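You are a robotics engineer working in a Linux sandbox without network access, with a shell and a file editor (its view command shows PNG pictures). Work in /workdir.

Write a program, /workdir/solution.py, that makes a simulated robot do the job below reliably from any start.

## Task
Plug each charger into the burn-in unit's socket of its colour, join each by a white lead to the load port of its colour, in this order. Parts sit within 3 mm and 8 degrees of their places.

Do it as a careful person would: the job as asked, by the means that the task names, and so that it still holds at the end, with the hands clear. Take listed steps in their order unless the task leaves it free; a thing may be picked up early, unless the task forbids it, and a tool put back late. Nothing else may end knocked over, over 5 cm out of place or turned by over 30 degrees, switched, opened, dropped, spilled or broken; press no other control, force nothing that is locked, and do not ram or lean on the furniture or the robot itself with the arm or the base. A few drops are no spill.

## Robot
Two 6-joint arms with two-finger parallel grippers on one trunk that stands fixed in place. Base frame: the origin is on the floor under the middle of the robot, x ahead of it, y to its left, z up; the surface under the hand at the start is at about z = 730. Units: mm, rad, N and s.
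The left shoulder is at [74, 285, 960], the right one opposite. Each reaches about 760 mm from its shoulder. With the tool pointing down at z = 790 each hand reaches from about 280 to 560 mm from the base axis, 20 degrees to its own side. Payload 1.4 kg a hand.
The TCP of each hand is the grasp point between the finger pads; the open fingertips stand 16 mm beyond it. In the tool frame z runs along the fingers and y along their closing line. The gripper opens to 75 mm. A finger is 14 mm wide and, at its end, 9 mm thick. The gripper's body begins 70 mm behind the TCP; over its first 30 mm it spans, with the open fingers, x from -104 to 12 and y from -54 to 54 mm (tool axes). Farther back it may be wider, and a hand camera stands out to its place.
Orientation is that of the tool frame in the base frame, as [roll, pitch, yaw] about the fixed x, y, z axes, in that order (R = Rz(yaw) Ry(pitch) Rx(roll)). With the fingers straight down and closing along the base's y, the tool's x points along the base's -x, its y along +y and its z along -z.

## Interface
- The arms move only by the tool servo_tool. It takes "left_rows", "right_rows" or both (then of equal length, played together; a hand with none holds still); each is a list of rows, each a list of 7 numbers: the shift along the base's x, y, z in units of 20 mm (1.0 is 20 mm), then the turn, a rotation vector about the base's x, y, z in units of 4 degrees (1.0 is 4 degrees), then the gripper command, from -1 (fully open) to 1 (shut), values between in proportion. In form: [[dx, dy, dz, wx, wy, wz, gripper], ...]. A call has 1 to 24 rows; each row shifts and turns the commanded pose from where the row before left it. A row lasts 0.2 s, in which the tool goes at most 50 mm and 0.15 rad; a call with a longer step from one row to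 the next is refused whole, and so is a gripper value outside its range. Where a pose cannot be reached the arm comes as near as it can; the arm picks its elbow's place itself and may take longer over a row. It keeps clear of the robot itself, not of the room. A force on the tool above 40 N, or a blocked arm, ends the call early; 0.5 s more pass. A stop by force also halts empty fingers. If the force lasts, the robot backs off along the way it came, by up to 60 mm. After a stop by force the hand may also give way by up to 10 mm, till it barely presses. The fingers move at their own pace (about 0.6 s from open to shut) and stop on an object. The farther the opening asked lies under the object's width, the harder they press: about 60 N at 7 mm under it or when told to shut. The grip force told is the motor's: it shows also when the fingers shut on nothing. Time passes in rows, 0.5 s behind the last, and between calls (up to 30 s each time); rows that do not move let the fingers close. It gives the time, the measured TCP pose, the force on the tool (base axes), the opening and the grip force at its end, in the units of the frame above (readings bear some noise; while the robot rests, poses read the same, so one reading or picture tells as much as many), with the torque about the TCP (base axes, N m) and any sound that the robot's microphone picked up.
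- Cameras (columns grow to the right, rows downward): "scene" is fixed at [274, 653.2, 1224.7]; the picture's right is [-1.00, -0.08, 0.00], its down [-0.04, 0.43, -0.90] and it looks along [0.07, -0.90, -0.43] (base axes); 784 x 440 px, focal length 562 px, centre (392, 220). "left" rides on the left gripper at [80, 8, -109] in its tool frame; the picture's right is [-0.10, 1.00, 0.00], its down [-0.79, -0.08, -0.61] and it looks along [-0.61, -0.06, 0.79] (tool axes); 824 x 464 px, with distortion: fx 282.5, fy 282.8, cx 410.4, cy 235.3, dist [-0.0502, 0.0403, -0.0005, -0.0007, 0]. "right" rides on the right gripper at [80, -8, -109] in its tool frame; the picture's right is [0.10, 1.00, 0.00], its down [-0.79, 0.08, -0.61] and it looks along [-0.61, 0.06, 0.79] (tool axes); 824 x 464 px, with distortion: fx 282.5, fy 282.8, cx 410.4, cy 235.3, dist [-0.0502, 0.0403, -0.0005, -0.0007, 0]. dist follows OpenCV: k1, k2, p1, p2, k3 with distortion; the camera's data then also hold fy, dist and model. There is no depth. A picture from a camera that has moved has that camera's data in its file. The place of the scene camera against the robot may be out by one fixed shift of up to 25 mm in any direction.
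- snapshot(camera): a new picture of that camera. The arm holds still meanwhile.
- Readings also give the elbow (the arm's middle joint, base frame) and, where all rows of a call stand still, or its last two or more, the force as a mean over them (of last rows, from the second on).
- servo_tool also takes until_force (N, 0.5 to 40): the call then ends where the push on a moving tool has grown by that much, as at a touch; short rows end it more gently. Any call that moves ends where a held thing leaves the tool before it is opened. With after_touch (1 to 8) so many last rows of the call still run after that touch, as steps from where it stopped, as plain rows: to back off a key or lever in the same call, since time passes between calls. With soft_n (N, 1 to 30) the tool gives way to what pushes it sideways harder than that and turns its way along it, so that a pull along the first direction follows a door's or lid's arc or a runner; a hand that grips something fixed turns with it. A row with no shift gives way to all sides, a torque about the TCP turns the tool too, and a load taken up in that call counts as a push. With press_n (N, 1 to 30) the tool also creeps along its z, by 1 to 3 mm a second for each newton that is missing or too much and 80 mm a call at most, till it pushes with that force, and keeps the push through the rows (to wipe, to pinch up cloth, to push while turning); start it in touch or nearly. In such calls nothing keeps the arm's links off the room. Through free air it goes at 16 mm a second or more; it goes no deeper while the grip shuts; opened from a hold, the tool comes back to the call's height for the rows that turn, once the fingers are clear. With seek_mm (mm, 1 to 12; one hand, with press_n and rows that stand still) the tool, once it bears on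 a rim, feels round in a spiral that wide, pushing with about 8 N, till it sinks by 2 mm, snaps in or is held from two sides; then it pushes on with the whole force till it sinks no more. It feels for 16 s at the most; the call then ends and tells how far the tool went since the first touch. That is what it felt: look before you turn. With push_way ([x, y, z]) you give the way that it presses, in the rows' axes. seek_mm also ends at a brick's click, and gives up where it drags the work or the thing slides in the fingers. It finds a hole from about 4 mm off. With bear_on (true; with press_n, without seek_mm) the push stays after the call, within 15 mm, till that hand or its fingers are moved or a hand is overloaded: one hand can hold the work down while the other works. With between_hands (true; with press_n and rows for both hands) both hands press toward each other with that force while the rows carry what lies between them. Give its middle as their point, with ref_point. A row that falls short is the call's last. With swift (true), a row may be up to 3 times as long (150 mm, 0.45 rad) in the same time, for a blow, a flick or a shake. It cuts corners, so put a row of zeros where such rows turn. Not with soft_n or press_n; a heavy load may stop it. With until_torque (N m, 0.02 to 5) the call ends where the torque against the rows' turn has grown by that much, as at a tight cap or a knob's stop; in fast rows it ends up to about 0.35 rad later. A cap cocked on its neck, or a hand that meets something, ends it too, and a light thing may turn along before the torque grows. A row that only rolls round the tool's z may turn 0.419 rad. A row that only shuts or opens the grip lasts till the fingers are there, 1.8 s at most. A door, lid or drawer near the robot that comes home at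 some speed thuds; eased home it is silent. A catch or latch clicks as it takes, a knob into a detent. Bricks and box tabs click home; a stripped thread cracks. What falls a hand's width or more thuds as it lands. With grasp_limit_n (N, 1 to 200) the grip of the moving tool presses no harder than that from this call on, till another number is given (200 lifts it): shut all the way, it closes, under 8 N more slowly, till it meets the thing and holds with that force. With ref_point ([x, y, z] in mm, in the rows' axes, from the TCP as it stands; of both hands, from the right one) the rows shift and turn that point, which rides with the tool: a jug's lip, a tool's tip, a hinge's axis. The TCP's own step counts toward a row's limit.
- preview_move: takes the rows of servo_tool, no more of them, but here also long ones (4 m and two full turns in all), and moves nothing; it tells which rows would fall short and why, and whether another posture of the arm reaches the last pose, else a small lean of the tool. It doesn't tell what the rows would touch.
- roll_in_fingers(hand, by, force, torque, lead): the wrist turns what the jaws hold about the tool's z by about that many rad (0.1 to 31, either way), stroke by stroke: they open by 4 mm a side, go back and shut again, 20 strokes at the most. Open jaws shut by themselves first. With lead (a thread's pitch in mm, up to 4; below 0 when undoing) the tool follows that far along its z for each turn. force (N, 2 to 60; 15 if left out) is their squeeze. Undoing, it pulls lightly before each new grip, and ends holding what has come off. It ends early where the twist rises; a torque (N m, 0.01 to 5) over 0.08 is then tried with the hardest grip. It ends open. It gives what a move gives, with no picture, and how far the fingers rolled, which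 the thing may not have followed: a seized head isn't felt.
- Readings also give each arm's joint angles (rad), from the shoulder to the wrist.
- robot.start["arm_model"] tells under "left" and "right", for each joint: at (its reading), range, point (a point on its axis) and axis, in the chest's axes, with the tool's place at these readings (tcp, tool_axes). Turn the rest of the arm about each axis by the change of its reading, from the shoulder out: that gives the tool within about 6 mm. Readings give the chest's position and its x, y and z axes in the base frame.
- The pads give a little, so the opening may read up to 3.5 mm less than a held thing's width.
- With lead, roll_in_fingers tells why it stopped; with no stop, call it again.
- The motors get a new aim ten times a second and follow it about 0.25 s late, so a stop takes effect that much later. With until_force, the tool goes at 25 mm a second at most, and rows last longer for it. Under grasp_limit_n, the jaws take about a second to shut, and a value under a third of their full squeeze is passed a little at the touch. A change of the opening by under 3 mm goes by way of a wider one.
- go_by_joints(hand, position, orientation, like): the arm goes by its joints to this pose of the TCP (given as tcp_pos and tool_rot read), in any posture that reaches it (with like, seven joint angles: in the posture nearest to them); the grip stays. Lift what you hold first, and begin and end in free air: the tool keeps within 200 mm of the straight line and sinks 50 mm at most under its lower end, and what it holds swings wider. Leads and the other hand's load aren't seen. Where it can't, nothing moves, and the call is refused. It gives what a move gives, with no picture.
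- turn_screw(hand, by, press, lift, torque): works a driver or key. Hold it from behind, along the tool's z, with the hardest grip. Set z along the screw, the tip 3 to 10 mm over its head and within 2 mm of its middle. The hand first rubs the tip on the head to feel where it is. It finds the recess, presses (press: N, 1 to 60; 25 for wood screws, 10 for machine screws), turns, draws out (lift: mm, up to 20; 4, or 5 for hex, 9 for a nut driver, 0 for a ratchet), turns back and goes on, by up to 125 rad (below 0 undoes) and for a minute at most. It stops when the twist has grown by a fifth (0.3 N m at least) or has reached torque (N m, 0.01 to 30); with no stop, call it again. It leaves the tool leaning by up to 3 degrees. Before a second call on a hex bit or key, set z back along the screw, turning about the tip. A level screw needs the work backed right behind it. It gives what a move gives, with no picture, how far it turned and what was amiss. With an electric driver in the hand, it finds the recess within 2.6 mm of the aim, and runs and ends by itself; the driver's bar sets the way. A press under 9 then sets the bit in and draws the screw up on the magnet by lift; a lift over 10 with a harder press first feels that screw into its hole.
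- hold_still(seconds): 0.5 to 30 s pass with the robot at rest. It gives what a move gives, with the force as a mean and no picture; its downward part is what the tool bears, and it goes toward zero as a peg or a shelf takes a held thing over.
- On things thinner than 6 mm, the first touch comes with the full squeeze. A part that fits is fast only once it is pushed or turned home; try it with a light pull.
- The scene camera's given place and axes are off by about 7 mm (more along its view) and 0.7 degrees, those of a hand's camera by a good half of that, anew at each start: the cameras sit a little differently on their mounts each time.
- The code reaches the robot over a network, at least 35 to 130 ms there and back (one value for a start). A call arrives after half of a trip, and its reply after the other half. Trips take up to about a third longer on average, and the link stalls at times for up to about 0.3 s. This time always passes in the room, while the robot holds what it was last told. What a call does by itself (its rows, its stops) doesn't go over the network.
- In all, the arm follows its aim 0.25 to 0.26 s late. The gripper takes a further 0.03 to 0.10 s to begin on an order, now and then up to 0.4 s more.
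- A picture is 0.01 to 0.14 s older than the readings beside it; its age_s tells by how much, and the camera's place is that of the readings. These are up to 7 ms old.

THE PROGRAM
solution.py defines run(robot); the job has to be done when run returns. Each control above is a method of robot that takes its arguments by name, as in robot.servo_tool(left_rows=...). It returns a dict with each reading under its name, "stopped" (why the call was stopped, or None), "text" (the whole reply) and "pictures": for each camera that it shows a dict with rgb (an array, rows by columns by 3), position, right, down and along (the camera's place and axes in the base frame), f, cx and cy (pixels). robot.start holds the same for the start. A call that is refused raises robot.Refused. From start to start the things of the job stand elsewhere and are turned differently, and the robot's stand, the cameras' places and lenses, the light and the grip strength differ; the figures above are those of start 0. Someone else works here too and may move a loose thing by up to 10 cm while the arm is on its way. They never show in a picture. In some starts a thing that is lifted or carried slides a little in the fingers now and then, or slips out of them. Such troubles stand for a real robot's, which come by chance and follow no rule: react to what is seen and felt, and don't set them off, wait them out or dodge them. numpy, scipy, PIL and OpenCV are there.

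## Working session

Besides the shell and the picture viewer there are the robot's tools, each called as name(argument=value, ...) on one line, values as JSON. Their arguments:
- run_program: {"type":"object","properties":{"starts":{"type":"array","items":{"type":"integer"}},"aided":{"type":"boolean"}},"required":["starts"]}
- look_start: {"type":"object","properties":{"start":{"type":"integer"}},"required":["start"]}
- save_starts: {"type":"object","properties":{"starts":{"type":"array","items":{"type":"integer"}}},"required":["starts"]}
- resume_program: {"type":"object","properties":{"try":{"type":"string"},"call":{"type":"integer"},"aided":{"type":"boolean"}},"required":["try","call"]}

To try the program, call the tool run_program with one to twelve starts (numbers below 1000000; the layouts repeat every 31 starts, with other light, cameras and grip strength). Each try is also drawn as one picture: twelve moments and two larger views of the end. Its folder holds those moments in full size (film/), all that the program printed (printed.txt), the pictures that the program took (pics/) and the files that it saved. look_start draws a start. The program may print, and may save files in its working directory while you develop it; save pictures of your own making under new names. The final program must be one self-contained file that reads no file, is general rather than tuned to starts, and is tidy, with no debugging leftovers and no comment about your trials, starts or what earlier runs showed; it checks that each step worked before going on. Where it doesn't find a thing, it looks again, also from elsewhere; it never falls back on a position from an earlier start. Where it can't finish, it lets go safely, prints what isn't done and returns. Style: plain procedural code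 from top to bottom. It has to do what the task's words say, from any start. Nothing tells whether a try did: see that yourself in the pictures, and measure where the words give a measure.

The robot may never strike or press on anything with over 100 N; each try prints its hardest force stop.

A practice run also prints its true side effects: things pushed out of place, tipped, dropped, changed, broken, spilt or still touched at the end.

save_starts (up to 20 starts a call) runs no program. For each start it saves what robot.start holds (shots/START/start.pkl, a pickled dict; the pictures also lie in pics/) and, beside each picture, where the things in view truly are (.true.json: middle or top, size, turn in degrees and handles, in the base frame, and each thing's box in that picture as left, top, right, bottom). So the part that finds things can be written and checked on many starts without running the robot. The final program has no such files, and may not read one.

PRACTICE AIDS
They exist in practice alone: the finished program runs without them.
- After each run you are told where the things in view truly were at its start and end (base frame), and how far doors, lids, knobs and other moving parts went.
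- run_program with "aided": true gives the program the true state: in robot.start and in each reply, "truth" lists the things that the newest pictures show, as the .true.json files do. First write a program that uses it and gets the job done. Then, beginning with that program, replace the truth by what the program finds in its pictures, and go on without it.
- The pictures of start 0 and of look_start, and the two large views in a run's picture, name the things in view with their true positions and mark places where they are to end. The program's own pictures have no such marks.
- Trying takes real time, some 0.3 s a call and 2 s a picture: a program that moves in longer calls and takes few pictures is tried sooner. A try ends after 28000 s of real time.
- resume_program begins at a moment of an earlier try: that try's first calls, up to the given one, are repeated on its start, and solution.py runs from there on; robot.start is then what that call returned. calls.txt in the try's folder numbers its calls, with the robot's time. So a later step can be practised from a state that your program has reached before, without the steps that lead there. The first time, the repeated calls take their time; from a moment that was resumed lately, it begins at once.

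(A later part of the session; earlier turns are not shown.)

View /workdir/runs/014_start6/film.png

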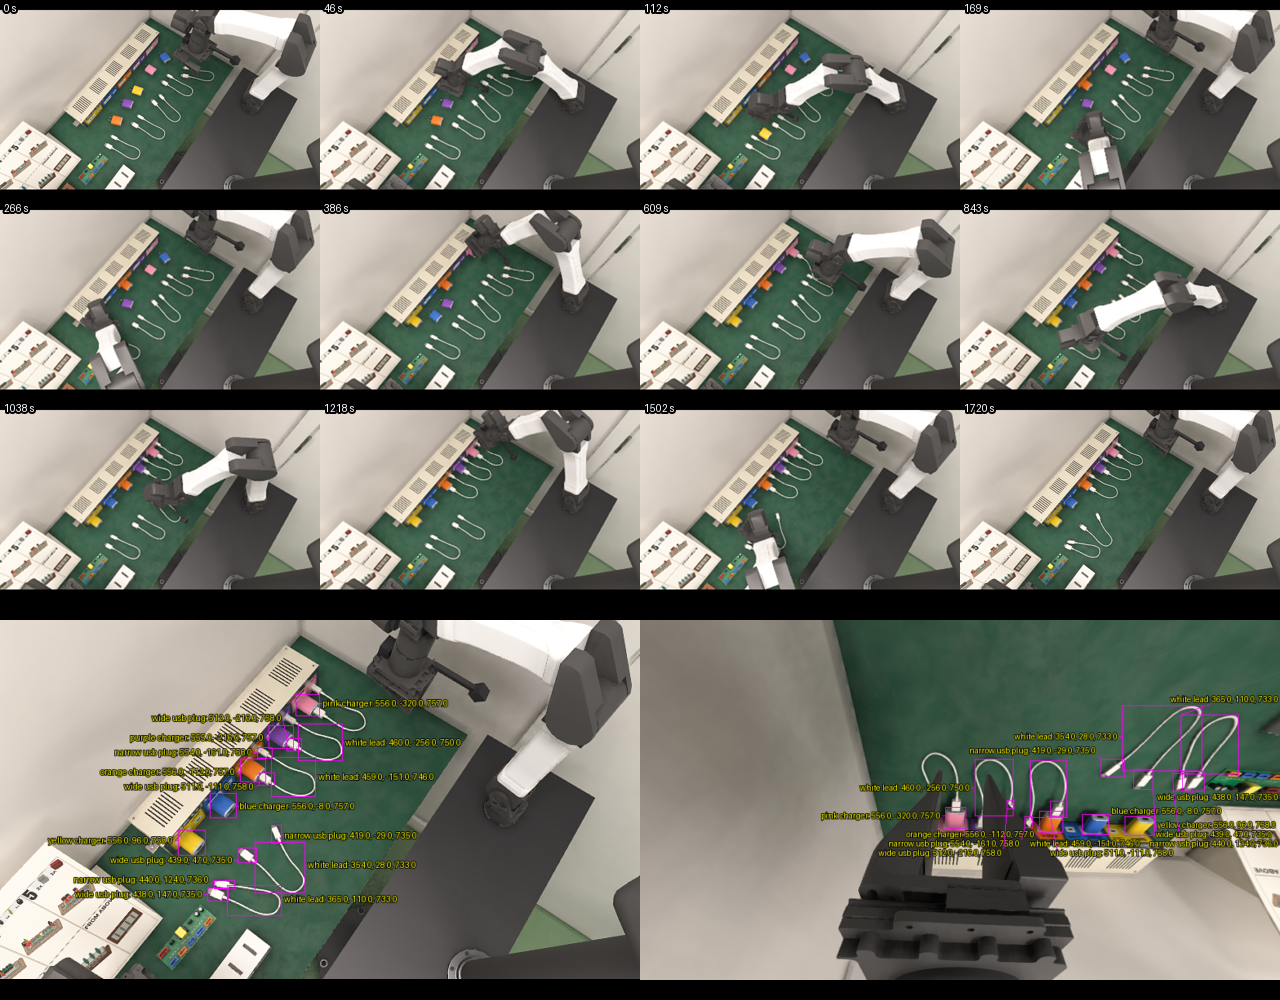

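```bash
cd /workdir; sed -n '283,309p;328,339p;346,374p' runs/014_start6/out.txt | grep -v "pick\|SURVEY" | cut -c1-170
```

```text
PLUG IN narrow None [-107.   -53.9  -26.3] to -48.1 right overlap 0
  gripped 11.7 [ 0.5 -0.  -1.9 -0.3 -0.6 -0.7]
  search 0.46 0.61 [-1.3  0.1  0.7 -0.  -4.1 -0. ]
696  in hand q0.46 U0.63 2.7 [ 0.5  0.3 -1.6  0.  -0.7 -0. ] 11.7 na[498, -163, 781] y-1.0 t90
698   tip U0.58 0.5 [-5.5  1.3  7.8  0.5 -0.4 -0.5] q0.62 [-0.   0.1  0.1 -0.3 -0. ] F [-2.3 -0.6  1.5] na[542, -159, 765] y-1.0 t90 snap
700   tip U0.58 2.5 [ 2.  -0.6  2.5  0.5 -1.4 -0.5] q0.56 [-0.  -0.1 -0.2 -0.1  0. ] F [-8.4 -0.9  1.3] na[549, -161, 759] y-1.0 t91 snap
702   tip U0.58 2.5 [ 2.1 -0.3  3.8  0.1 -0.3 -0.4] q0.69 [-0.  -0.   0.5 -0.2  0. ] F [-14.1  -2.6  -1.7] na[549, -160, 761] y-1.0 t89 
704   tip U0.57 1.6 [ 2.1 -0.2  4.4  0.1 -0.1 -0.4] q0.89 [-0.1 -0.   0.1 -0.6  0. ] F [-18.1  -0.5  -1.3] na[549, -160, 762] y-1.0 t89 
706   tip U0.58 0.8 [ 2.2 -0.   4.7  0.2 -0.1 -0.3] q0.89 [-0.1 -0.   0.  -0.5  0. ] F [-20.6   0.1  -0.6] na[549, -160, 762] y-1.0 t89 
708   tip U0.57 1.5 [ 2.2  0.2  4.8  0.2 -0.3 -0.2] q0.92 [-0.  -0.  -0.  -0.4  0. ] F [-24.5  -1.1  -1.4] na[549, -160, 762] y-1.0 t89 
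  search 0.67 0.82 [-0.6  0.   0.3  0.  -1.7 -0. ]
712  in hand q0.67 U0.62 8.5 [ 0.4  0.4 -1.6 -0.  -1.  -0.1] 11.7 na[503, -164, 780] y0.0 t88
714   tip U0.58 2.1 [-8.3  1.8  7.6  0.1 -0.  -0.4] q0.72 [-0.  -0.  -0.  -0.2  0. ] F [-0.8  0.6  0.6] na[539, -158, 765] y-1.0 t89 
716   tip U0.59 2.6 [ 3.1  0.4  1.   0.5 -1.  -0.3] q0.58 [-0.  -0.2 -0.2 -0.1  0. ] F [-8.4 -1.9 -1.4] na[550, -160, 758] y-1.0 t88 
718   tip U0.56 2.6 [ 3.5  0.5  1.9  0.3 -0.5 -0.3] q0.58 [-0.  -0.1 -0.2 -0.1  0. ] F [-9.1 -1.  -7.7] na[550, -160, 759] y-1.0 t86 
720   tip U0.56 1.6 [ 5.7  0.4  4.   0.4 -0.7 -0.3] q0.89 [-0.  -0.1 -0.3 -0.3  0. ] F [-12.   -1.4  -8.2] na[552, -160, 760] y-1.0 t82 
722   tip U0.57 0.7 [ 6.3  0.5  5.1  0.4 -0.3 -0.3] q0.50 [-0.1 -0.1 -0.6 -0.2  0. ] F [-13.8  -2.7  -5. ] na[553, -160, 761] y-1.0 t79 
724   tip U0.58 0.9 [ 8.5  0.5  6.6  0.6 -0.9 -0.4] q0.16 [-0.   0.2 -0.2 -0.1 -0. ] F [-15.7  -1.3  -7.8] na[554, -160, 762] y-1.0 t76 snap
726   tip U0.56 0.5 [ 8.4  0.4  6.7  0.5 -0.9 -0.2] q0.14 [-0.   0.2 -0.1 -0.  -0. ] F [-19.6  -1.7  -5.1] na[554, -160, 762] y0.0 t76 snap
  seated? narrow U0.60 6.7 q0.78 [-0.6 -0.3 -0.  -0.1 -0.1  1.2]
PLUG IN wide None [-152.1  121.2    3.4] to 104.0 right overlap 0
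  gripped 15.7 [-0.4 -0.8 -2.2 -0.8 -0.4 -0.2]
  search 0.45 0.77 [ 0.8 -0.   2.4 -0.  15.   0. ]
818  in hand q0.77 U0.61 2.3 [ 0.4 -0.   0.2 -0.  14.6  0. ] 15.7 wi[440, -9, 767] y0.0 t90
PLUG IN wide None [-105.4   99.1  -12.4] to 208.0 left overlap 0
  gripped 15.9 [ 0.1 -0.3 -0.3  0.1 -0.6 -0.4]
  search 0.50 0.75 [-0.3 -0.1  3.9 -0.  -8.6  0. ]
871  in hand q0.75 U0.61 4.1 [-0.2 -0.1  3.6 -0.  -9.2  0. ] 15.9 wi[443, 99, 763] y0.0 t90
PLUG IN wide None [-125.1  186.     0.8] to 208.0 left overlap 0
  gripped 15.8 [ 1.3 -1.9 -0.  -0.4 -0.6 -0. ]
  search 0.44 0.75 [-1.3 -0.   8.4  0.  17.1  0. ]
897  in hand q0.75 U0.64 1.1 [-0.1 -0.   8.4  0.  16.6  0. ] 15.8 wi[442, 98, 763] y1.0 t90
   STOP left stops so far: 2, the hardest at 48 N | stopped in row 10 (left hand): the force on the tool passed its limit at 44 N (the readings are from after the stop); 
PLUG IN wide None [-117.4  158.7   -1.8] to 208.0 left overlap 0
```

```bash
cd /workdir; grep -v "pick\|SURVEY\|search\|costs" runs/014_start1/out.txt | awk '/STATE/{f=1} f' | cut -c1-165 | head -110
```

```text
STATE s1 call 341
PLUG IN wide None [-173.2 -184.8   -4.3] to -208.0 right overlap 0
   STOP right stops so far: 7, the hardest at 58 N | stopped in row 9 (right hand): the force on the tool passed its limit at 58 N (the readings are from after the s
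   STOP right stops so far: 8, the hardest at 58 N | stopped in row 1 (right hand): the arm was blocked (hand on the robot's body); the commanded pose is now the mea
PLUG IN wide None [-172.9 -185.1   -4.7] to -208.0 right overlap 0
   STOP right stops so far: 9, the hardest at 58 N | stopped in row 9 (right hand): the force on the tool passed its limit at 54 N (the readings are from after the s
   STOP right right hand out of reach, approached as far as the arm can: row 1 (row 1: the arm would meet the robot's body; short by 9.0 mm and 0.017 rad) | stops so
PLUG IN wide None [-173.  -184.6   -4.1] to -208.0 right overlap 0
   STOP right stops so far: 10, the hardest at 62 N | stopped in row 9 (right hand): the force on the tool passed its limit at 62 N (the readings are from after the 
   STOP right right hand out of reach, approached as far as the arm can: row 1 (row 1: the arm would meet the robot's body; short by 9.0 mm and 0.017 rad) | stops so
PLUG IN wide None [-172.8 -185.1   -4.6] to -208.0 right overlap 0
   STOP right stops so far: 11, the hardest at 62 N | stopped in row 9 (right hand): the force on the tool passed its limit at 59 N (the readings are from after the 
   STOP right right hand out of reach, approached as far as the arm can: row 1 (row 1: the arm would meet the robot's body; short by 9.0 mm and 0.017 rad) | stops so
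PLUG IN wide None [-172.7 -185.1   -4.8] to -208.0 right overlap 0
   STOP right stops so far: 12, the hardest at 62 N | stopped in row 9 (right hand): the force on the tool passed its limit at 58 N (the readings are from after the 
   STOP right right hand out of reach, approached as far as the arm can: row 1 (row 1: the arm would meet the robot's body; short by 10.0 mm and 0.017 rad) | stops s
PLUG IN wide None [-172.9 -185.    -4.8] to -208.0 None overlap 0
SET ASIDE right wide None [-172.9 -185.    -4.8] [-120. -208.    0.] [-18.5   0.   13.8   0.  160.    0. ] 0
  gripped 15.7 [ 0.6 -0.7  0.5 -0.3  0.1 -0.3]
PLUG IN wide None [-127.  -211.8  -19.1] to -208.0 right overlap 0
  gripped 15.6 [ 2.7  0.3  0.2 -0.1 -0.6  0.3]
468  in hand q0.61 U0.66 1.3 [ 2.7 -0.1 -0.2 -0.  -0.5  0. ] 15.6 
470   tip U0.67 1.6 [-5.8  0.   3.3  0.3 -0.3  0.8] q0.69 [ 0.  -0.  -0.   0.1  0. ] F [-0.9 -0.1  1. ] pi[506, -370, 757] y0.0 t91 snap
472   tip U0.68 3.2 [ 2.   0.4  2.2  0.2 -1.1  0.8] q0.72 [-0.1  0.1 -0.  -0.6 -0. ] F [-10.2   1.2   2. ] pi[506, -370, 757] y0.0 t91 snap
474   tip U0.65 2.1 [ 2.3  0.3  1.4 -0.2 -0.   0.6] q0.57 [-0. -0. -0. -0.  0.] F [-15.5   0.2   1.1] pi[506, -370, 757] y0.0 t91 
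476   tip U0.67 2.2 [ 2.4  0.2  1.3 -0.2 -0.3  0.6] q0.61 [-0.  0. -0.  0.  0.] F [-17.6   1.   -1.9] pi[506, -370, 757] y0.0 t90 
478   tip U0.64 1.1 [ 2.5 -0.   1.3 -0.1 -0.3  0.5] q0.64 [ 0.   0.  -0.   0.1 -0. ] F [-22.7   0.4  -1. ] pi[506, -370, 757] y0.0 t90 
480   tip U0.65 1.3 [ 2.4 -0.1  1.5 -0.1 -0.1  0.5] q0.59 [-0.  0. -0. -0.  0.] F [-25.8   0.6  -0.3] pi[506, -370, 757] y0.0 t90 
484  in hand q0.54 U0.66 8.4 [ 2.7 -0.1 -0.3 -0.  -0.4  0. ] 15.6 
486   tip U0.66 2.2 [-5.9  0.8  4.5  0.2  0.   0.6] q0.59 [-0.   0.   0.  -0.3 -0. ] F [-0.9 -0.1  0.5] pi[506, -370, 757] y0.0 t90 
488   tip U0.67 3.8 [ 2.3 -0.   1.7  0.1 -1.4  0.7] q0.65 [-0.1  0.1  0.  -0.5 -0. ] F [-8.7  1.9 -1.9] pi[506, -370, 757] y0.0 t90 
490   tip U0.65 1.8 [ 2.5 -0.1  1.5 -0.1 -0.2  0.6] q0.69 [ 0.   0.   0.   0.3 -0. ] F [-14.9   0.1   0.1] pi[506, -370, 757] y0.0 t90 
492   tip U0.65 1.8 [ 2.4 -0.1  1.5 -0.1 -0.3  0.5] q0.68 [ 0.   0.   0.   0.2 -0. ] F [-19.    1.7  -0.4] pi[506, -370, 757] y0.0 t90 
494   tip U0.65 0.9 [ 2.4 -0.1  1.4 -0.4  0.1  0.4] q0.59 [-0.   0.   0.  -0.3 -0. ] F [-21.7   1.6   0.9] pi[506, -370, 757] y0.0 t90 
496   tip U0.66 1.5 [ 2.4 -0.2  1.4 -0.4  0.1  0.4] q0.59 [-0.  0.  0. -0. -0.] F [-27.3   2.1   0.9] pi[506, -370, 757] y0.0 t90 
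500  in hand q0.67 U0.66 8.4 [ 2.7 -0.2 -0.3  0.  -0.   0. ] 15.6 
502   tip U0.68 1.9 [-7.1  0.5  3.   0.1  0.1  0.8] q0.66 [ 0.  0. -0.  0. -0.] F [-1.7 -0.3  0.6] pi[506, -370, 757] y0.0 t90 
504   tip U0.66 4.0 [ 2.4 -1.1  2.2  0.1 -1.1  0.6] q0.59 [-0.   0.1  0.  -0.2 -0. ] F [-6.2 -0.3 -0.3] pi[506, -370, 757] y0.0 t90 
506   tip U0.66 1.4 [ 2.4 -1.   2.2 -0.2 -0.6  0.4] q0.65 [ 0.   0.  -0.   0.1 -0. ] F [-12.7   0.2  -1.2] pi[506, -370, 757] y0.0 t90 
508   tip U0.63 1.6 [ 2.4 -0.9  2.2 -0.3  0.1  0.4] q0.69 [ 0.   0.  -0.   0.2 -0. ] F [-19.   -0.1   1.2] pi[506, -370, 757] y0.0 t90 
510   tip U0.65 1.2 [ 2.5 -0.8  1.9 -0.3 -0.   0.4] q0.68 [ 0.   0.1  0.   0.2 -0. ] F [-22.7   0.    0.1] pi[506, -370, 757] y0.0 t90 
512   tip U0.65 1.0 [ 2.5 -0.8  1.8 -0.4 -0.3  0.4] q0.67 [ 0.   0.  -0.   0.1 -0. ] F [-22.7  -0.1   2. ] pi[506, -370, 757] y0.0 t90 
   STOP right stops so far: 13, the hardest at 62 N | stopped in row 9 (right hand): the force on the tool passed its limit at 48 N (the readings are from after the 
516  in hand q0.86 U0.67 8.2 [ 4.4 -0.2  8.2  0.  -6.6  0. ] 15.6 
   STOP right stops so far: 14, the hardest at 62 N | stopped in row 8 (right hand): the force on the tool passed its limit at 62 N (the readings are from after the 
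PLUG IN wide None [-136.1 -169.9    1.8] to -208.0 right overlap 0
  gripped 15.4 [ 1.3 -1.6  0.3  0.1 -0.7 -0.2]
548  in hand q0.63 U0.66 1.4 [ 1.4 -0.1  1.1 -0.  -0.4  0. ] 15.4 
550   tip U0.65 1.5 [-7.   1.9  5.2 -0.1 -0.2  0.9] q0.70 [-0.  -0.   0.6 -0.4  0. ] F [-0.6  0.4  0.2] pi[505, -370, 756] y0.0 t92 
552   tip U0.67 3.3 [ 0.8 -1.4 -0.8 -0.2 -0.9  0.7] q0.91 [-0.  -0.   0.  -0.3  0. ] F [-7.1  0.6 -0.3] pi[505, -370, 757] y1.0 t90 
554   tip U0.67 0.6 [ 1.3 -0.8  0.2 -0.7 -1.1  0.7] q0.89 [-0.  -0.   0.  -0.3 -0. ] F [-10.9   0.8   0.2] pi[505, -370, 757] y1.0 t89 
556   tip U0.67 0.3 [ 1.6 -0.4  0.6 -0.6 -1.1  0.6] q0.89 [-0.  -0.   0.  -0.3 -0. ] F [-11.4   0.4   0.8] pi[505, -370, 758] y0.0 t89 
558   tip U0.64 0.5 [ 1.6 -0.7 -1.8 -0.5 -1.1  0.5] q0.95 [-0.  -0.   0.  -0.3 -0. ] F [-10.9   0.    3.8] pi[505, -370, 756] y0.0 t91 
561  in hand q0.61 U0.65 2.4 [ 1.4 -0.1  1.1 -0.  -0.3  0. ] 15.4 
563   tip U0.69 1.9 [-5.5 -0.1  3.2 -0.1 -0.1  0.7] q0.85 [-0.  -0.   0.  -0.2 -0. ] F [-0.7  0.  -1.2] pi[505, -370, 758] y0.0 t88 
565   tip U0.68 3.4 [ 1.  -0.3  1.5 -0.5 -1.   0.6] q0.87 [-0.  -0.   0.  -0.2 -0. ] F [-9.7  1.1 -2.4] pi[505, -370, 758] y0.0 t88 
567   tip U0.67 0.6 [ 0.5 -0.4  1.1 -0.6 -1.3  0.5] q0.85 [-0.   0.   0.  -0.2 -0. ] F [-6.4  1.2 -1. ] pi[505, -370, 758] y0.0 t88 
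569   tip U0.66 0.3 [ 0.7 -1.1 -0.3 -0.6 -1.4  0.4] q0.93 [-0.   0.   0.  -0.3 -0. ] F [-8.3  0.8  0.8] pi[505, -370, 757] y1.0 t89 
571   tip U0.68 0.8 [ 1.   0.6  0.2 -0.7 -1.   0.5] q0.91 [-0.   0.   0.  -0.1 -0. ] F [-9.   0.5  1.1] pi[506, -370, 757] y-1.0 t89 
574  in hand q0.60 U0.68 2.2 [ 1.4 -0.1  1.1 -0.  -0.3  0. ] 15.4 
576   tip U0.68 2.2 [-6.4  1.3  3.4 -0.1 -0.3  0.8] q0.81 [ 0.   0.  -0.1 -0.1 -0. ] F [-1.7 -0.2 -0.5] pi[506, -370, 758] y0.0 t88 
578   tip U0.68 3.1 [ 1.8 -1.2 -0.2 -0.3 -0.9  0.6] q0.90 [-0.   0.1 -0.  -0.1 -0. ] F [-9.6  0.2 -0.1] pi[506, -370, 757] y1.0 t89 
580   tip U0.68 0.2 [ 1.  -0.4  1.1 -0.5 -1.1  0.6] q0.90 [-0.   0.  -0.1 -0.1 -0. ] F [-8.9  1.3 -2.5] pi[506, -370, 758] y0.0 t88 
582   tip U0.68 0.2 [ 1.2 -0.9  1.  -0.3 -0.8  0.5] q0.85 [-0.   0.  -0.1 -0.1 -0. ] F [-8.9  2.  -0.9] pi[506, -370, 758] y0.0 t88 
584   tip U0.65 0.4 [ 1.4 -0.9 -1.  -0.7 -0.9  0.4] q0.90 [-0.   0.  -0.1 -0.  -0. ] F [-9.3  1.   1.2] pi[506, -370, 757] y0.0 t90 
587  in hand q0.61 U0.66 2.2 [ 1.4 -0.1  1.1 -0.  -0.2  0. ] 15.4 
589   tip U0.68 2.8 [-5.   0.3  3.5 -0.4 -0.3  1. ] q0.85 [ 0.   0.  -0.1  0.  -0. ] F [-1.6 -0.5  0.3] pi[506, -370, 758] y0.0 t88 
591   tip U0.67 3.2 [ 1.1 -1.2  0.4 -0.6 -1.2  0.6] q0.90 [-0.   0.  -0.1 -0.  -0. ] F [-5.6 -0.9 -0.9] pi[506, -370, 757] y1.0 t89 
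593   tip U0.67 0.2 [ 1.5 -0.9 -0.5 -0.5 -1.1  0.5] q0.88 [ 0.  0. -0. -0. -0.] F [-9.  -0.1  0.3] pi[506, -370, 757] y1.0 t90 
595   tip U0.66 0.4 [ 1.2  0.1 -0.9 -0.6 -1.1  0.6] q0.81 [-0.   0.1 -0.  -0.3 -0. ] F [-5.2  1.1  0.5] pi[506, -370, 757] y0.0 t90 
597   tip U0.68 1.3 [ 0.1 -0.3  1.3 -0.4 -1.   0.6] q0.92 [ 0.   0.  -0.1 -0.  -0. ] F [-7.5  0.9 -2.4] pi[506, -370, 758] y0.0 t88 
600  in hand q0.61 U0.65 2.5 [ 1.4 -0.1  1.1 -0.  -0.2  0. ] 15.4 
602   tip U0.69 2.0 [-4.5 -0.6  2.7 -0.2 -0.1  0.8] q0.85 [ 0.   0.  -0.1  0.1 -0. ] F [-1.1  0.   0.8] pi[506, -370, 758] y0.0 t88 
604   tip U0.67 3.5 [ 1.3 -0.4  1.1 -0.2 -1.1  0.6] q0.87 [-0.   0.  -0.1 -0.1 -0. ] F [-8.1  0.2 -2.4] pi[506, -370, 758] y0.0 t88 
606   tip U0.68 0.4 [ 1.4 -0.1  0.5 -0.3 -1.2  0.6] q0.87 [-0.   0.  -0.1 -0.2 -0. ] F [-8.7  1.7 -0.2] pi[506, -370, 757] y0.0 t89 
608   tip U0.68 0.7 [ 1.7 -0.9  0.4 -0.2 -1.2  0.6] q0.90 [-0.   0.  -0.1 -0.1 -0. ] F [-11.2   0.5   0. ] pi[506, -370, 757] y1.0 t89 
610   tip U0.67 0.6 [ 1.4 -0.1 -1.3 -0.8 -1.   0.5] q0.92 [-0.   0.  -0.1 -0.1 -0. ] F [-8.2  0.6  1. ] pi[506, -370, 757] y0.0 t91 
PLUG IN wide None [-120.7 -209.    -0.3] to -104.0 right overlap 0
   STOP right stops so far: 15, the hardest at 62 N | stopped in row 5 (right hand): the force on the tool passed its limit at 41 N (the readings are from after the 
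PLUG IN wide None [-120.5 -209.    -0.5] to -104.0 right overlap 0
  gripped 15.7 [ 1.5  0.2  0.   0.1 -0.4 -0.2]
652  in hand q0.70 U0.77 1.8 [ 3.1 -0.   8.1 -0.  12.9  0. ] 15.7 
   STOP right stops so far: 16, the hardest at 62 N | stopped in row 10 (right hand): the force on the tool passed its limit at 40 N (the readings are from after the
PLUG IN wide None [-108.  -116.     4.1] to -104.0 right overlap 0
   STOP right stops so far: 17, the hardest at 62 N | stopped in row 3 (right hand): the force on the tool passed its limit at 45 N (the readings are from after the 
PLUG IN wide None [-108.  -116.     4.1] to -104.0 right overlap 0
   STOP right stops so far: 18, the hardest at 62 N | stopped in row 5 (right hand): the force on the tool passed its limit at 40 N (the readings are from after the 
PLUG IN wide None [-108.2 -115.8    3.6] to -104.0 right overlap 0
  gripped 15.7 [-0.2  0.6  0.3  0.1 -0.6  0.8]
720  in hand q0.68 U0.75 0.8 [-0.8  0.  -1.3 -0.   3.9 -0. ] 15.7 wi[358, -248, 735] y-13.0 t90
722   tip U0.72 2.6 [-7.4  0.6  4.2 -0.   0.3 -0.9] q0.88 [ 0.   0.1  0.1  0.2 -0. ] F [-1.1 -0.3  1. ] pu[506, -266, 757] y0.0 t89 
724   tip U0.70 2.9 [ 2.8 -0.2  1.4  0.1 -1.  -0.9] q0.89 [ 0.   0.1 -0.   0.2 -0. ] F [-3.4 -0.2 -5. ] pu[506, -266, 758] y0.0 t88 
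726   tip U0.72 2.4 [ 4.6 -0.3  1.3  0.6 -0.4 -0.6] q0.90 [ 0.   0.1 -0.   0.3 -0. ] F [-8.4  0.3 -7.1] pu[506, -266, 758] y0.0 t88 
728   tip U0.70 1.8 [ 5.5 -0.3  1.4  0.3 -0.1 -0.3] q0.90 [ 0.   0.1 -0.   0.3 -0. ] F [-11.7   0.   -8. ] pu[506, -266, 758] y0.0 t88 
730   tip U0.67 1.7 [ 8.  -0.1  2.7  0.3 -0.4 -0.3] q0.90 [ 0.   0.1 -0.2  0.4 -0. ] F [-12.6  -0.3 -12.4] pu[505, -266, 759] y0.0 t86 snap
732   tip U0.69 0.3 [ 8.9  0.   3.   0.2  0.2 -0.3] q0.89 [ 0.   0.1 -0.2  0.5 -0. ] F [-11.1  -0.4 -14.2] pu[505, -266, 759] y0.0 t86 snap
734   tip U0.68 0.9 [ 9.2  0.   3.   0.1 -0.1 -0.3] q0.89 [ 0.   0.1 -0.3  0.6 -0. ] F [-11.2  -0.9 -14.6] pu[505, -266, 759] y0.0 t86 snap
  seated? wide U0.75 9.6 q0.89 [-2.2  0.  -0.2  0.1  0.8  0.5]
PLUG IN narrow None [-139.2 -288.5  -74. ] to -152.1 right overlap 0
  gripped 11.4 [-0.6  0.5 -0.6 -0.1 -0.3  0.3]
757  in hand q0.82 U0.63 3.7 [-6.7  0.4  1.3 -0.  -8.5 -0. ] 11.4 
PLUG IN narrow None [-110.7 -167.3  -18.1] to -152.1 right overlap 0
PLUG IN narrow None [-111.8 -167.2  -20.2] to -152.1 right overlap 0
   STOP right stops so far: 19, the hardest at 62 N | stopped in row 3 (right hand): the force on the tool passed its limit at 47 N (the readings are from after the 
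PLUG IN narrow None [-111.4 -167.1  -20.3] to -152.1 right overlap 0
   STOP right stops so far: 20, the hardest at 62 N | stopped in row 3 (right hand): the force on the tool passed its limit at 42 N (the readings are from after the 
PLUG IN narrow None [-111.3 -167.2  -20.2] to -152.1 right overlap 0
  gripped 11.5 [-0.7  0.5 -0.8  0.1 -0.2  1.7]
847  in hand q0.70 U0.62 1.1 [-0.7 -0.1 -0.8 -0.   0.2  0. ] 11.5 
849   tip U0.65 0.8 [-5.7 -0.8  2.6 -0.1 -0.1 -0.1] q0.45 [ 0.   0.1  0.4  0.2 -0. ] F [-1.8 -0.3  0.8]  snap
```

```bash
cd /workdir; grep -l until_force runs/*/solution.py | head; python dev/cmdlog.py 014_start6 299-316 499-513; grep -n "STOP" runs/014_start1/out.txt | sed -n '15,17p' | cut -c1-400
```

```text
299 r 11 aim [ 350.8 -321.8  809.7] read-aim [-0.8 -3.1  0.5] [-0.1  0.2 -0.8] F [-0.2  1.1  2.1] None 
301 r 7 aim [ 351.1 -317.3  767.9] read-aim [-0.9 -4.  -0.7] [-0.6  0.1 -0. ] F [0.3 0.  1.5] None 
303 r 5 aim [ 350.  -316.8  741.2] read-aim [-4.1 -2.  -0.6] [-0.2  1.1 -0.1] F [-11.2  -1.9  20.8] None 
305 r 3 aim [ 352.1 -315.5  741.6] read-aim [-5.7 -3.  -1.1] [-0.2  1.1 -0. ] F [-17.   -3.5  28.8] None 
307 r 3 aim [ 352.2 -315.3  742.5] read-aim [-5.8 -3.1 -1.9] [-0.5  1.3 -0.3] F [-14.1  -3.3  22.1] None 
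309 r 3 aim [ 352.  -315.2  743.3] read-aim [-5.5 -3.2 -2.4] [-0.5  1.2 -0.3] F [-9.9 -2.6 14. ] None 
311 r 3 aim [ 351.9 -315.2  744.5] read-aim [-2.  -2.7 -1.9] [-0.6  0.6 -0.3] F [-0.2 -0.6  0. ] None 
313 r 2 aim [ 351.9 -315.2  744.5] read-aim [-1.7 -2.3 -1.8] [-0.5  0.5 -0.3] F [-0.5 -0.1 -0.4] None 
314 r 5 aim [ 350.2 -317.5  772.7] read-aim [ 1.6 -1.1 -0.5] [-0.1 -0.6 -0. ] F [ 0.8 -0.1 -1.3] None 
315 r 8 aim [ 433.7 -318.2  785.8] read-aim [ 2.4 -0.7  1.6] [-0.4 -0.8  0.6] F [-0.9  0.   0.8] None 
316 r 4 aim [ 433.7 -318.2  766.1] read-aim [-1.3 -1.2  0.5] [-0.3  0.4  0.4] F [ 0.9 -0.2  1.9] None 

500 r 6 aim [ 406.6 -230.7  770.1] read-aim [-4.4 -0.1  3.7] [0.5 0.7 0.4] F [-0.7  0.3  1.7] None 
502 r 5 aim [ 406.4 -231.7  741.9] read-aim [-5.5  0.6  4. ] [0.2 0.6 0.3] F [-0.5 -1.   1.4] None 
504 r 3 aim [ 408.2 -229.9  740. ] read-aim [-5.2 -0.1  2.9] [0.1 0.8 0.4] F [-1.6 -0.4  2. ] None 
506 r 3 aim [ 408.8 -228.8  739.1] read-aim [-5.7 -1.1  3.9] [0.  0.7 0.3] F [-0.7  0.6  1.5] None 
508 r 3 aim [ 408.6 -228.7  738.9] read-aim [-3.1 -1.5  4.4] [0.  0.6 0. ] F [-1.4 -0.1  1.3] None 
510 r 2 aim [ 408.6 -228.7  738.9] read-aim [-3.2 -1.3  4.3] [0.1 0.6 0.1] F [-1.9 -0.3  2.1] None 
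511 r 6 aim [ 405.4 -230.   773.2] read-aim [-1.5 -1.3  3.8] [ 0.   0.  -0.2] F [-0.1  0.7 -0.7] None 
512 r 5 aim [ 434.  -217.5  786.5] read-aim [-1.5 -0.   6. ] [ 0.5 -0.2  0.7] F [-1.5 -1.3  0.1] None 
513 r 4 aim [ 434.  -217.5  767.3] read-aim [-5.2 -1.4  4.2] [0.2 0.8 0.6] F [-0.4  0.1  0.6] None 

148:   STOP right stops so far: 12, the hardest at 62 N | stopped in row 9 (right hand): the force on the tool passed its limit at 58 N (the readings are from after the stop) (hand on the robot's body); the commanded pose is now the measured one
150:   STOP right right hand out of reach, approached as far as the arm can: row 1 (row 1: the arm would meet the robot's body; short by 10.0 mm and 0.017 rad) | stops so far: 12, the hardest at 62 N
196:   STOP right stops so far: 13, the hardest at 62 N | stopped in row 9 (right hand): the force on the tool passed its limit at 48 N (the readings are from after the stop); the commanded pose is now the measured one
```

```bash
cd /workdir; python dev/cmdlog.py 014_start1 620-650 670-720
```

```text
620 r 9 aim [ 300.  -273.9  890. ] read-aim [-2.3 -0.1 -1.2] [-0.5  0.5 -0.4] F [0.6 0.7 0.3] None 
623 r 9 aim [ 375.4 -368.8  811.3] read-aim [-2.1 -2.6 -1.8] [-0.1  0.8 -0.4] F [1.2 1.  1.2] None 
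625 r 6 aim [ 377.8 -370.2  771.6] read-aim [-2.2 -1.9 -2. ] [ 0.   0.8 -0.3] F [-0.7  1.   1.8] None 
627 r 5 aim [ 376.7 -371.2  743. ] read-aim [-6.8  1.3 -0.1] [ 0.2  1.4 -0.1] F [-0.9  1.3  3.3] stopped in row 5 (right hand): 
628 r 5 aim [ 369.9 -369.9  820. ] read-aim [0.7 1.3 0.8] [-0.  -0.2  0.2] F [-0.3 -0.3 -1.1] None 
629 r 13 aim [300.  -73.1 890. ] read-aim [-0.1  1.   3. ] [-0.1 -0.6  0.6] F [-0.9 -1.7 -1. ] None 
631 r 9 aim [ 300.  -274.2  890. ] read-aim [-3.3  0.4  1.5] [-0.4  0.3 -0.7] F [2.1 0.6 0. ] None 
634 r 9 aim [ 375.7 -369.3  811.1] read-aim [-5.  -1.3  2.9] [-0.   0.5 -0.5] F [0.4 0.5 0.9] None 
636 r 6 aim [ 378.  -370.9  771.5] read-aim [-5.   1.5  1.7] [ 0.2  0.8 -0.6] F [0.4 0.9 0.8] None 
638 r 5 aim [ 376.2 -371.1  743.7] read-aim [-4.1  1.9  2.3] [ 0.3  0.5 -0.5] F [-1.   0.2  0.5] None 
640 r 3 aim [ 379.4 -371.3  741.4] read-aim [-5.3  0.5  1.8] [ 0.1  0.6 -0.4] F [-0.5 -0.5  0.8] None 
642 r 3 aim [ 379.2 -372.   741.8] read-aim [-4.3  1.   1.7] [-0.1  0.5 -0.7] F [-1.6  0.6  1.1] None 
644 r 3 aim [ 379.6 -371.8  741.7] read-aim [-4.5  0.4  2. ] [-0.1  0.4  0.2] F [-1.   0.1 -0.5] None 
646 r 3 aim [ 379.7 -372.   741.7] read-aim [-4.3  0.8  1.5] [-0.1  0.4  0.5] F [0.4 0.3 2.1] None 
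648 r 2 aim [ 379.7 -372.   741.7] read-aim [-4.2  1.1  1.2] [-0.1  0.3  0.5] F [-1.9  0.9  3.2] None 
649 r 6 aim [ 375.5 -370.9  772.9] read-aim [-2.   0.3  2.1] [-0.1 -0.3 -0.1] F [ 0.4 -0.5 -1.9] None 
650 r 9 aim [ 382.5 -266.3  788.2] read-aim [-2.3  0.4  4.1] [ 0.1 -0.5  0.6] F [-1.1 -0.2  0. ] None 

670 r 9 aim [ 388.6 -278.1  810.6] read-aim [-4.7  2.5 -3. ] [0.  1.1 0.7] F [ 0.2 -0.4  0.6] None 
672 r 7 aim [ 390.8 -278.2  770.4] read-aim [-4.3  1.3 -2. ] [-0.1  1.   0.5] F [ 0.6 -0.1  1. ] None 
674 r 5 aim [ 391.6 -279.9  742.5] read-aim [-9.1  0.1 -1.6] [-0.1  2.2 -0.1] F [-16.3  -0.9  29.9] None 
676 r 3 aim [ 394.3 -280.1  741.5] read-aim [-11.6   0.4   0.2] [-0.2  2.2 -0.3] F [-7.2  0.7 13.8] stopped in row 3 (right hand): 
677 r 5 aim [ 382.7 -279.7  817. ] read-aim [ 0.2  1.6 -2. ] [-0.1 -0.   0.2] F [-0.1  0.3 -1.3] None 
678 r 13 aim [330.  27. 860.] read-aim [-0.1  0.4 -0.8] [-0.  -0.7  0.5] F [-1.9 -2.1  0.1] None 
680 r 6 aim [300.  -75.2 890. ] read-aim [-0.4  0.5 -1.6] [-0.6  0.  -0.6] F [ 1.5  2.  -0.1] None 
682 r 6 aim [ 330.  -164.6  860. ] read-aim [-1.9 -1.  -2.9] [-0.5  0.2 -0.7] F [2.4 0.6 0.7] None 
684 r 6 aim [ 300. -273.  890.] read-aim [ 2.3  0.1 -2.4] [-0.3 -0.4 -0.7] F [ 2.   0.4 -0.4] None 
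686 r 6 aim [ 330.  -381.2  860. ] read-aim [-4.9 -0.5 -3.7] [-0.3  0.5 -0.8] F [-2.   0.3 -0.4] None 
689 r 9 aim [ 388.5 -277.9  810.6] read-aim [ 1.5  1.8 -1.4] [0.  0.6 0.8] F [-0.7 -0.5  1.2] None 
691 r 7 aim [ 390.6 -278.4  770.6] read-aim [-1.8  0.8 -1.8] [-0.2  0.4  0.5] F [-0.6  0.5  0.5] None 
693 r 5 aim [ 391.1 -279.7  742.5] read-aim [-6.7  1.8 -0.4] [-0.2  1.6  1.5] F [-3.1  1.1  3.4] stopped in row 5 (right hand): 
694 r 5 aim [ 384.4 -277.9  818.6] read-aim [-0.8 -2.4  0.1] [ 0.  -0.2 -0.3] F [-0.4  1.5 -1.8] None 
695 r 13 aim [330.   26.9 860. ] read-aim [1.8 0.8 4.1] [-0.1 -0.4  0.3] F [-2.6 -2.4  0.4] None 
697 r 6 aim [300.  -74.7 890. ] read-aim [-2.2 -3.4  1.4] [-0.8  0.3 -0.9] F [ 1.3  1.6 -0.2] None 
699 r 6 aim [ 330.  -164.9  860. ] read-aim [-2.7 -2.2  2.9] [-0.7  0.5 -0.9] F [ 1.6  0.1 -0.8] None 
701 r 6 aim [ 300.  -272.7  890. ] read-aim [ 0.7 -3.6  2.5] [-0.5 -0.2 -1. ] F [2.5 0.6 0.2] None 
703 r 6 aim [ 330.  -381.4  860. ] read-aim [-5.2 -2.2  4.8] [-0.4  0.7 -0.8] F [-1.4  1.   0. ] None 
706 r 9 aim [ 388.4 -278.   810.6] read-aim [-4.7 -0.5  2.6] [0.  0.5 0.7] F [-0.1  0.4  1. ] None 
708 r 7 aim [ 390.9 -279.9  770.6] read-aim [-4.  -0.3  2.4] [-0.   0.5  0.1] F [-1.2 -0.2  0.8] None 
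710 r 5 aim [ 390.2 -279.3  743.9] read-aim [-3.2 -1.   1.6] [-0.3  0.5  0.1] F [ 0.1 -0.5  1.6] None 
712 r 3 aim [ 391.2 -278.3  742.3] read-aim [-2.8 -1.5  2. ] [-0.2  0.6 -0.8] F [ 0.4 -0.9  2. ] None 
714 r 3 aim [ 392.5 -276.8  741.8] read-aim [-2.4 -1.1  1.7] [-0.2  0.6 -0.9] F [ 0.5 -0.7  1.5] None 
716 r 2 aim [ 392.5 -276.8  741.8] read-aim [-2.4 -0.8  1.8] [-0.1  0.5 -0.6] F [-0.5  0.8  0.7] None 
717 r 6 aim [ 390.1 -277.6  773.6] read-aim [-1.6 -0.   3.6] [-0.   0.1 -0. ] F [-0.5 -0.7 -2.7] None 
718 r 4 aim [ 383.8 -264.2  786.6] read-aim [-1.2  1.1  3.2] [-0.1 -0.2  0.7] F [ 0.7  0.5 -1.2] None 
719 r 4 aim [ 383.8 -264.2  766.1] read-aim [-3.2  0.6  2.5] [-0.2  0.3  0.6] F [-1.1 -0.2  0.8] None 
```

```bash
cd /workdir; ls runs/*/solution.py | wc -l; grep -c "seek_mm\|press_n\|until_force\|soft_n" runs/*/solution.py | grep -v ":0"; grep -l "seek_mm\|press_n\|until_force" runs/*/calls.txt; head -5 runs/014_start6/calls.txt | cut -c1-200; cat dev/exp.py
```

```text
34
runs/006_start0/solution.py:1
runs/006_start1/solution.py:1
runs/006_start6/solution.py:1
1 1.3 s servo_tool
2 5.1 s servo_tool
3 5.2 s snapshot
4 11.9 s servo_tool
5 15.1 s servo_tool

def keep(pic): return {k:v for k,v in pic.items() if k!='layers'}
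def work(rb):
    arms={h:new_arm(rb,h) for h in ('left','right')}
    L,R=arms['left'],arms['right']
    go_base(L,tool_pose((300,330,970),0))
    out=[keep(get_bearings(R))]
    R['grip']=1
    for x,y,z,t in [(310,y,830,0) for y in (-380,-260,-140,-20,100)]+[(320,y,900,15) for y in (0,-170,-340)]:
        go_base(R,tool_pose((x,y,z),t),rest=2); pic=look(R); P_(y,t,pic['note'],note(rb)); out.append(keep(pic))
    go_base(R,tool_pose((300,-330,970),0))
    out.append(keep(get_bearings(L))); pic=look(L); P_('left',pic['note'],six(L['mount']),six(R['mount']),note(rb))
    L['grip']=1
    go_base(L,tool_pose((310,170,830),0),rest=2); pic=look(L); P_(pic['note'],note(rb)); out.append(keep(pic))
    P_('origin',in_base(R,in_unit(R))[:3,3]-R['heading'].T@in_unit(R)[:3,3],L['read'][:3,3]-L['heading'].T@in_unit(L)[:3,3])
    pickle.dump(out,open('views.pkl','wb'))
```

```bash
cd /workdir; grep -v "pick\|SURVEY\|search\|costs" runs/014_start0/out.txt | awk '/STATE/{f=1} f' | grep -v STOP | cut -c1-165 | head -120
```

```text
STATE s1 call 716
PLUG IN wide None [-167.2 -210.8  -25.2] to 104.0 right overlap 0
PLUG IN wide None [-167.2 -210.8  -25.3] to 104.0 right overlap 0
PLUG IN wide None [-167.1 -210.8  -25.3] to 104.0 right overlap 0
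PLUG IN wide None [-167.  -210.7  -25.1] to 104.0 right overlap 0
PLUG IN wide None [-166.6 -211.2  -25.3] to 104.0 right overlap 0
PLUG IN wide None [-166.9 -211.1  -25.5] to 104.0 right overlap 0
PLUG IN wide None [-166.9 -210.9  -25.1] to 104.0 right overlap 0
PLUG IN wide None [-166.7 -211.1  -25.3] to 104.0 right overlap 0
PLUG IN wide None [-167.1 -210.9  -25.3] to 208.0 None overlap 0
SET ASIDE right wide None [-167.1 -210.9  -25.3] [-120.  187.    0.] [-18.5   0.   13.8   0.  160.    0. ] 0
  gripped 15.7 [ 3.1 -0.2  0.6 -0.8 -1.2 -0.1]
PLUG IN wide None [-156.7  -23.9  -10.4] to 208.0 None overlap 0
SET ASIDE right wide None [-156.7  -23.9  -10.4] [-116.  149.    0.] [-18.5   0.   13.8   0.  160.    0. ] 0
  gripped 15.5 [ 2.2  0.9  0.5  0.5 -0.6  0.2]
PLUG IN wide None [-168.   -84.1  -52.3] to 208.0 left overlap 11
PLUG IN wide None [-164.8  -87.5  -50.8] to 208.0 left overlap 10
PLUG IN wide None [-160.3  -88.8  -47.7] to 208.0 left overlap 10
PLUG IN wide None [-161.3  -88.6  -49.2] to 208.0 left overlap 8
PLUG IN wide None [-160.5  -88.3  -49. ] to 208.0 left overlap 3
PLUG IN wide None [-156.1  -89.2  -45.2] to 208.0 left overlap 2
  gripped 15.4 [-0.6  4.9  0.1  0.1  0.7  2.5]
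1099  in hand q0.71 U0.85 3.0 [ 0.1 -0.   6.  -0.  11.3  0. ] 15.4 wi[452, 96, 757] y180.0 t89
END 1106 2196.3
```

```bash
cd /workdir; awk '/STATE/{f=1} f' runs/014_start0/out.txt | head -40 | cut -c1-260; grep -n "seek_mm\|press_n\|until_force\|soft_n" runs/006_start0/solution.py | cut -c1-200
```

```text
STATE s1 call 716
721 t=1378 SURVEY ['U0.99 2.6', 'U0.84 5.8'] #26 or(-74,22,-59)97 pu(-51,-93,0)95 pi(-34,-148,0)96 wi(-94,256,-5)86 na(-99,214,-4)79 wi(-179,132,20)94 na(-164,93,20)95 wi(-156,-23,-9)96 na(-163,-64,-9)98 wi(-164,-106,9)97 na(-159,-147,11)100 wi(-167,-210,-25)9
PLUG IN wide None [-167.2 -210.8  -25.2] to 104.0 right overlap 0
724  pick None U0.91 7.9 q0.90 [-168.7 -210.     4.9  -25.4] off [-3.7  7.2 57.1 -0.2  0.6  0.7] 
726  pick 28 U0.86 2.3 q0.93 [-168.6 -211.4    4.   -25.2] off [-2.1  2.2 25.7  0.1  0.2 -0.1] 
728  pick 0 U0.82 3.4 q0.75 [-168.1 -210.1    3.7  -25.4] off [-5.6  0.8 -1.  -0.4  1.1 -0.3] 
730  pick 0 U0.84 1.0 q0.78 [-167.4 -210.4    3.6  -25. ] off [-5.7  0.8 -1.  -0.3  1.4 -0.1] 
732  pick 0 U0.83 0.7 q0.76 [-166.9 -210.6    3.6  -25.4] off [-6.4  1.  -1.  -0.3  1.7  0.4] 
   STOP right stops so far: 6, the hardest at 47 N | stopped in row 2 (right hand): the force on the tool passed its limit at 43 N (the readings are from after the stop); the commanded pose is now the measured one
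738 t=1406 SURVEY ['U0.96 10.5', 'U0.83 5.4'] #27 or(-74,22,-58)96 pu(-51,-93,0)96 pi(-34,-148,0)95 wi(-94,256,-5)88 na(-99,214,-5)86 wi(-179,132,20)99 na(-164,93,20)94 wi(-156,-24,-8)88 na(-162,-65,-9)96 wi(-164,-106,9)91 na(-159,-147,12)97 wi(-167,-210,-25)9
PLUG IN wide None [-167.2 -210.8  -25.3] to 104.0 right overlap 0
741  pick None U0.92 7.5 q0.85 [-168.5 -210.     4.9  -25.6] off [-3.1  3.7 57.8 -0.6  0.5  0.3] 
743  pick 28 U0.86 0.7 q0.92 [-168.5 -210.1    4.2  -25.5] off [ 0.2 -0.7 27.7 -0.4 -0.1 -0.7] 
745  pick 0 U0.83 1.2 q0.75 [-167.9 -210.5    3.7  -25.1] off [-4.3 -3.2 -0.8 -0.9  0.9 -0.9] 
747  pick 0 U0.84 1.5 q0.75 [-167.5 -210.4    3.6  -25.1] off [-4.7 -2.8 -0.6 -1.6  1.2 -0.3] 
   STOP right stops so far: 7, the hardest at 47 N | stopped in row 3 (right hand): the force on the tool passed its limit at 43 N (the readings are from after the stop); the commanded pose is now the measured one
759 t=1440 SURVEY ['U0.91 11.9', 'U0.98 2.2', 'U0.91 3.6', 'U0.83 3.6', 'U0.81 6.7'] #28 or(-76,22,-59)96 pu(-51,-93,0)98 pi(-34,-148,0)97 wi(-96,257,-5)94 na(-100,215,-5)83 wi(-179,132,20)97 na(-165,93,20)97 wi(-157,-23,-9)98 na(-163,-65,-9)98 wi(-166,-106,9)
PLUG IN wide None [-167.1 -210.8  -25.3] to 104.0 right overlap 0
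762  pick None U0.92 8.2 q0.84 [-168.1 -210.3    4.9  -25. ] off [ 3.7 -2.7 56.4 -1.7  0.7  0.1] 
764  pick 28 U0.85 0.8 q0.96 [-168.2 -210.1    4.3  -25.1] off [ 0.5 -0.8 27.9 -0.8  0.1  0.3] 
766  pick 0 U0.82 1.1 q0.77 [-167.5 -210.3    3.9  -24.4] off [-4.4 -3.3 -0.8 -1.3  1.5 -0.5] 
   STOP right stops so far: 8, the hardest at 47 N | stopped in row 3 (right hand): the force on the tool passed its limit at 44 N (the readings are from after the stop); the commanded pose is now the measured one
778 t=1482 SURVEY ['U0.92 10.6', 'U0.98 2.4', 'U0.92 2.6', 'U0.84 3.7', 'U0.81 6.5'] #29 or(-75,22,-59)96 pu(-51,-93,0)98 pi(-34,-148,0)98 wi(-94,256,-5)89 na(-99,214,-5)85 wi(-179,132,20)97 na(-165,93,20)93 wi(-157,-23,-8)99 na(-163,-65,-9)96 wi(-164,-106,9)9
PLUG IN wide None [-167.  -210.7  -25.1] to 104.0 right overlap 0
781  pick None U0.92 7.2 q0.85 [-167.4 -210.7    5.2  -25.1] off [ 3.1 -2.1 58.1 -1.7  0.8  0.6] 
783  pick 28 U0.85 0.6 q0.97 [-167.2 -210.7    4.7  -25.4] off [ 0.4 -2.5 28.1 -0.9 -0.   0.2] 
785  pick 0 U0.85 0.7 q0.82 [-167.2 -210.8    4.6  -25.4] off [-3.8 -4.1 -0.4 -1.3  1.   0.2] 
787  pick 0 U0.84 2.1 q0.86 [-167.3 -210.4    4.7  -25.4] off [-3.8 -3.9 -0.2 -2.   0.9  0.2] 
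   STOP right stops so far: 9, the hardest at 47 N | stopped in row 3 (right hand): the force on the tool passed its limit at 45 N (the readings are from after the stop); the commanded pose is now the measured one
799 t=1532 SURVEY ['U0.91 12.9', 'U0.98 2.3', 'U0.91 3.6', 'U0.84 4.0', 'U0.81 5.2'] #30 or(-74,22,-58)95 pu(-51,-93,0)97 pi(-34,-148,0)98 wi(-96,257,-5)93 na(-98,214,-5)85 wi(-179,132,20)98 na(-165,93,21)97 wi(-156,-24,-9)100 na(-163,-65,-9)98 wi(-164,-106,9)
PLUG IN wide None [-166.6 -211.2  -25.3] to 104.0 right overlap 0
802  pick None U0.91 7.1 q0.86 [-167.4 -210.7    5.3  -25.4] off [ 1.3 -1.4 58.  -1.7  0.6  0.5] 
804  pick 28 U0.85 0.4 q0.95 [-167.6 -210.5    4.6  -25.5] off [-0.8 -0.2 27.3 -0.7 -0.2 -0.1] 
806  pick 0 U0.83 1.4 q0.73 [-167.2 -210.8    4.7  -25.5] off [-5.1 -2.  -0.4 -1.2  0.9 -0.1] 
   STOP right stops so far: 10, the hardest at 47 N | stopped in row 3 (right hand): the force on the tool passed its limit at 47 N (the readings are from after the stop); the commanded pose is now the measured one
818 t=1572 SURVEY ['U0.91 10.3', 'U0.99 2.1', 'U0.91 3.0', 'U0.83 3.7', 'U0.81 6.2'] #31 or(-74,22,-59)95 pu(-51,-93,0)96 pi(-34,-148,0)98 wi(-95,257,-5)87 na(-99,214,-5)82 wi(-179,132,20)97 na(-165,94,20)96 wi(-156,-24,-9)99 na(-162,-65,-9)98 wi(-164,-106,9)9
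PLUG IN wide None [-166.9 -211.1  -25.5] to 104.0 right overlap 0
821  pick None U0.93 7.1 q0.85 [-167.8 -210.5    5.1  -25.2] off [ 1.9 -1.6 56.2 -1.8  0.3  0.2] 
823  pick 28 U0.85 0.8 q0.88 [-168.1 -210.4    4.7  -25.2] off [-1.6 -1.2 26.7 -0.8  0.1  0.1] 
   STOP right stops so far: 11, the hardest at 47 N | stopped in row 5 (right hand): the force on the tool passed its limit at 40 N (the readings are from after the stop); the commanded pose is now the measured one
454:    r=play(R,[[0]*6+[1]]*3,press_n=15,seek_mm=4,push_way=list(R['heading'][0])); print(short(r)); see()
```

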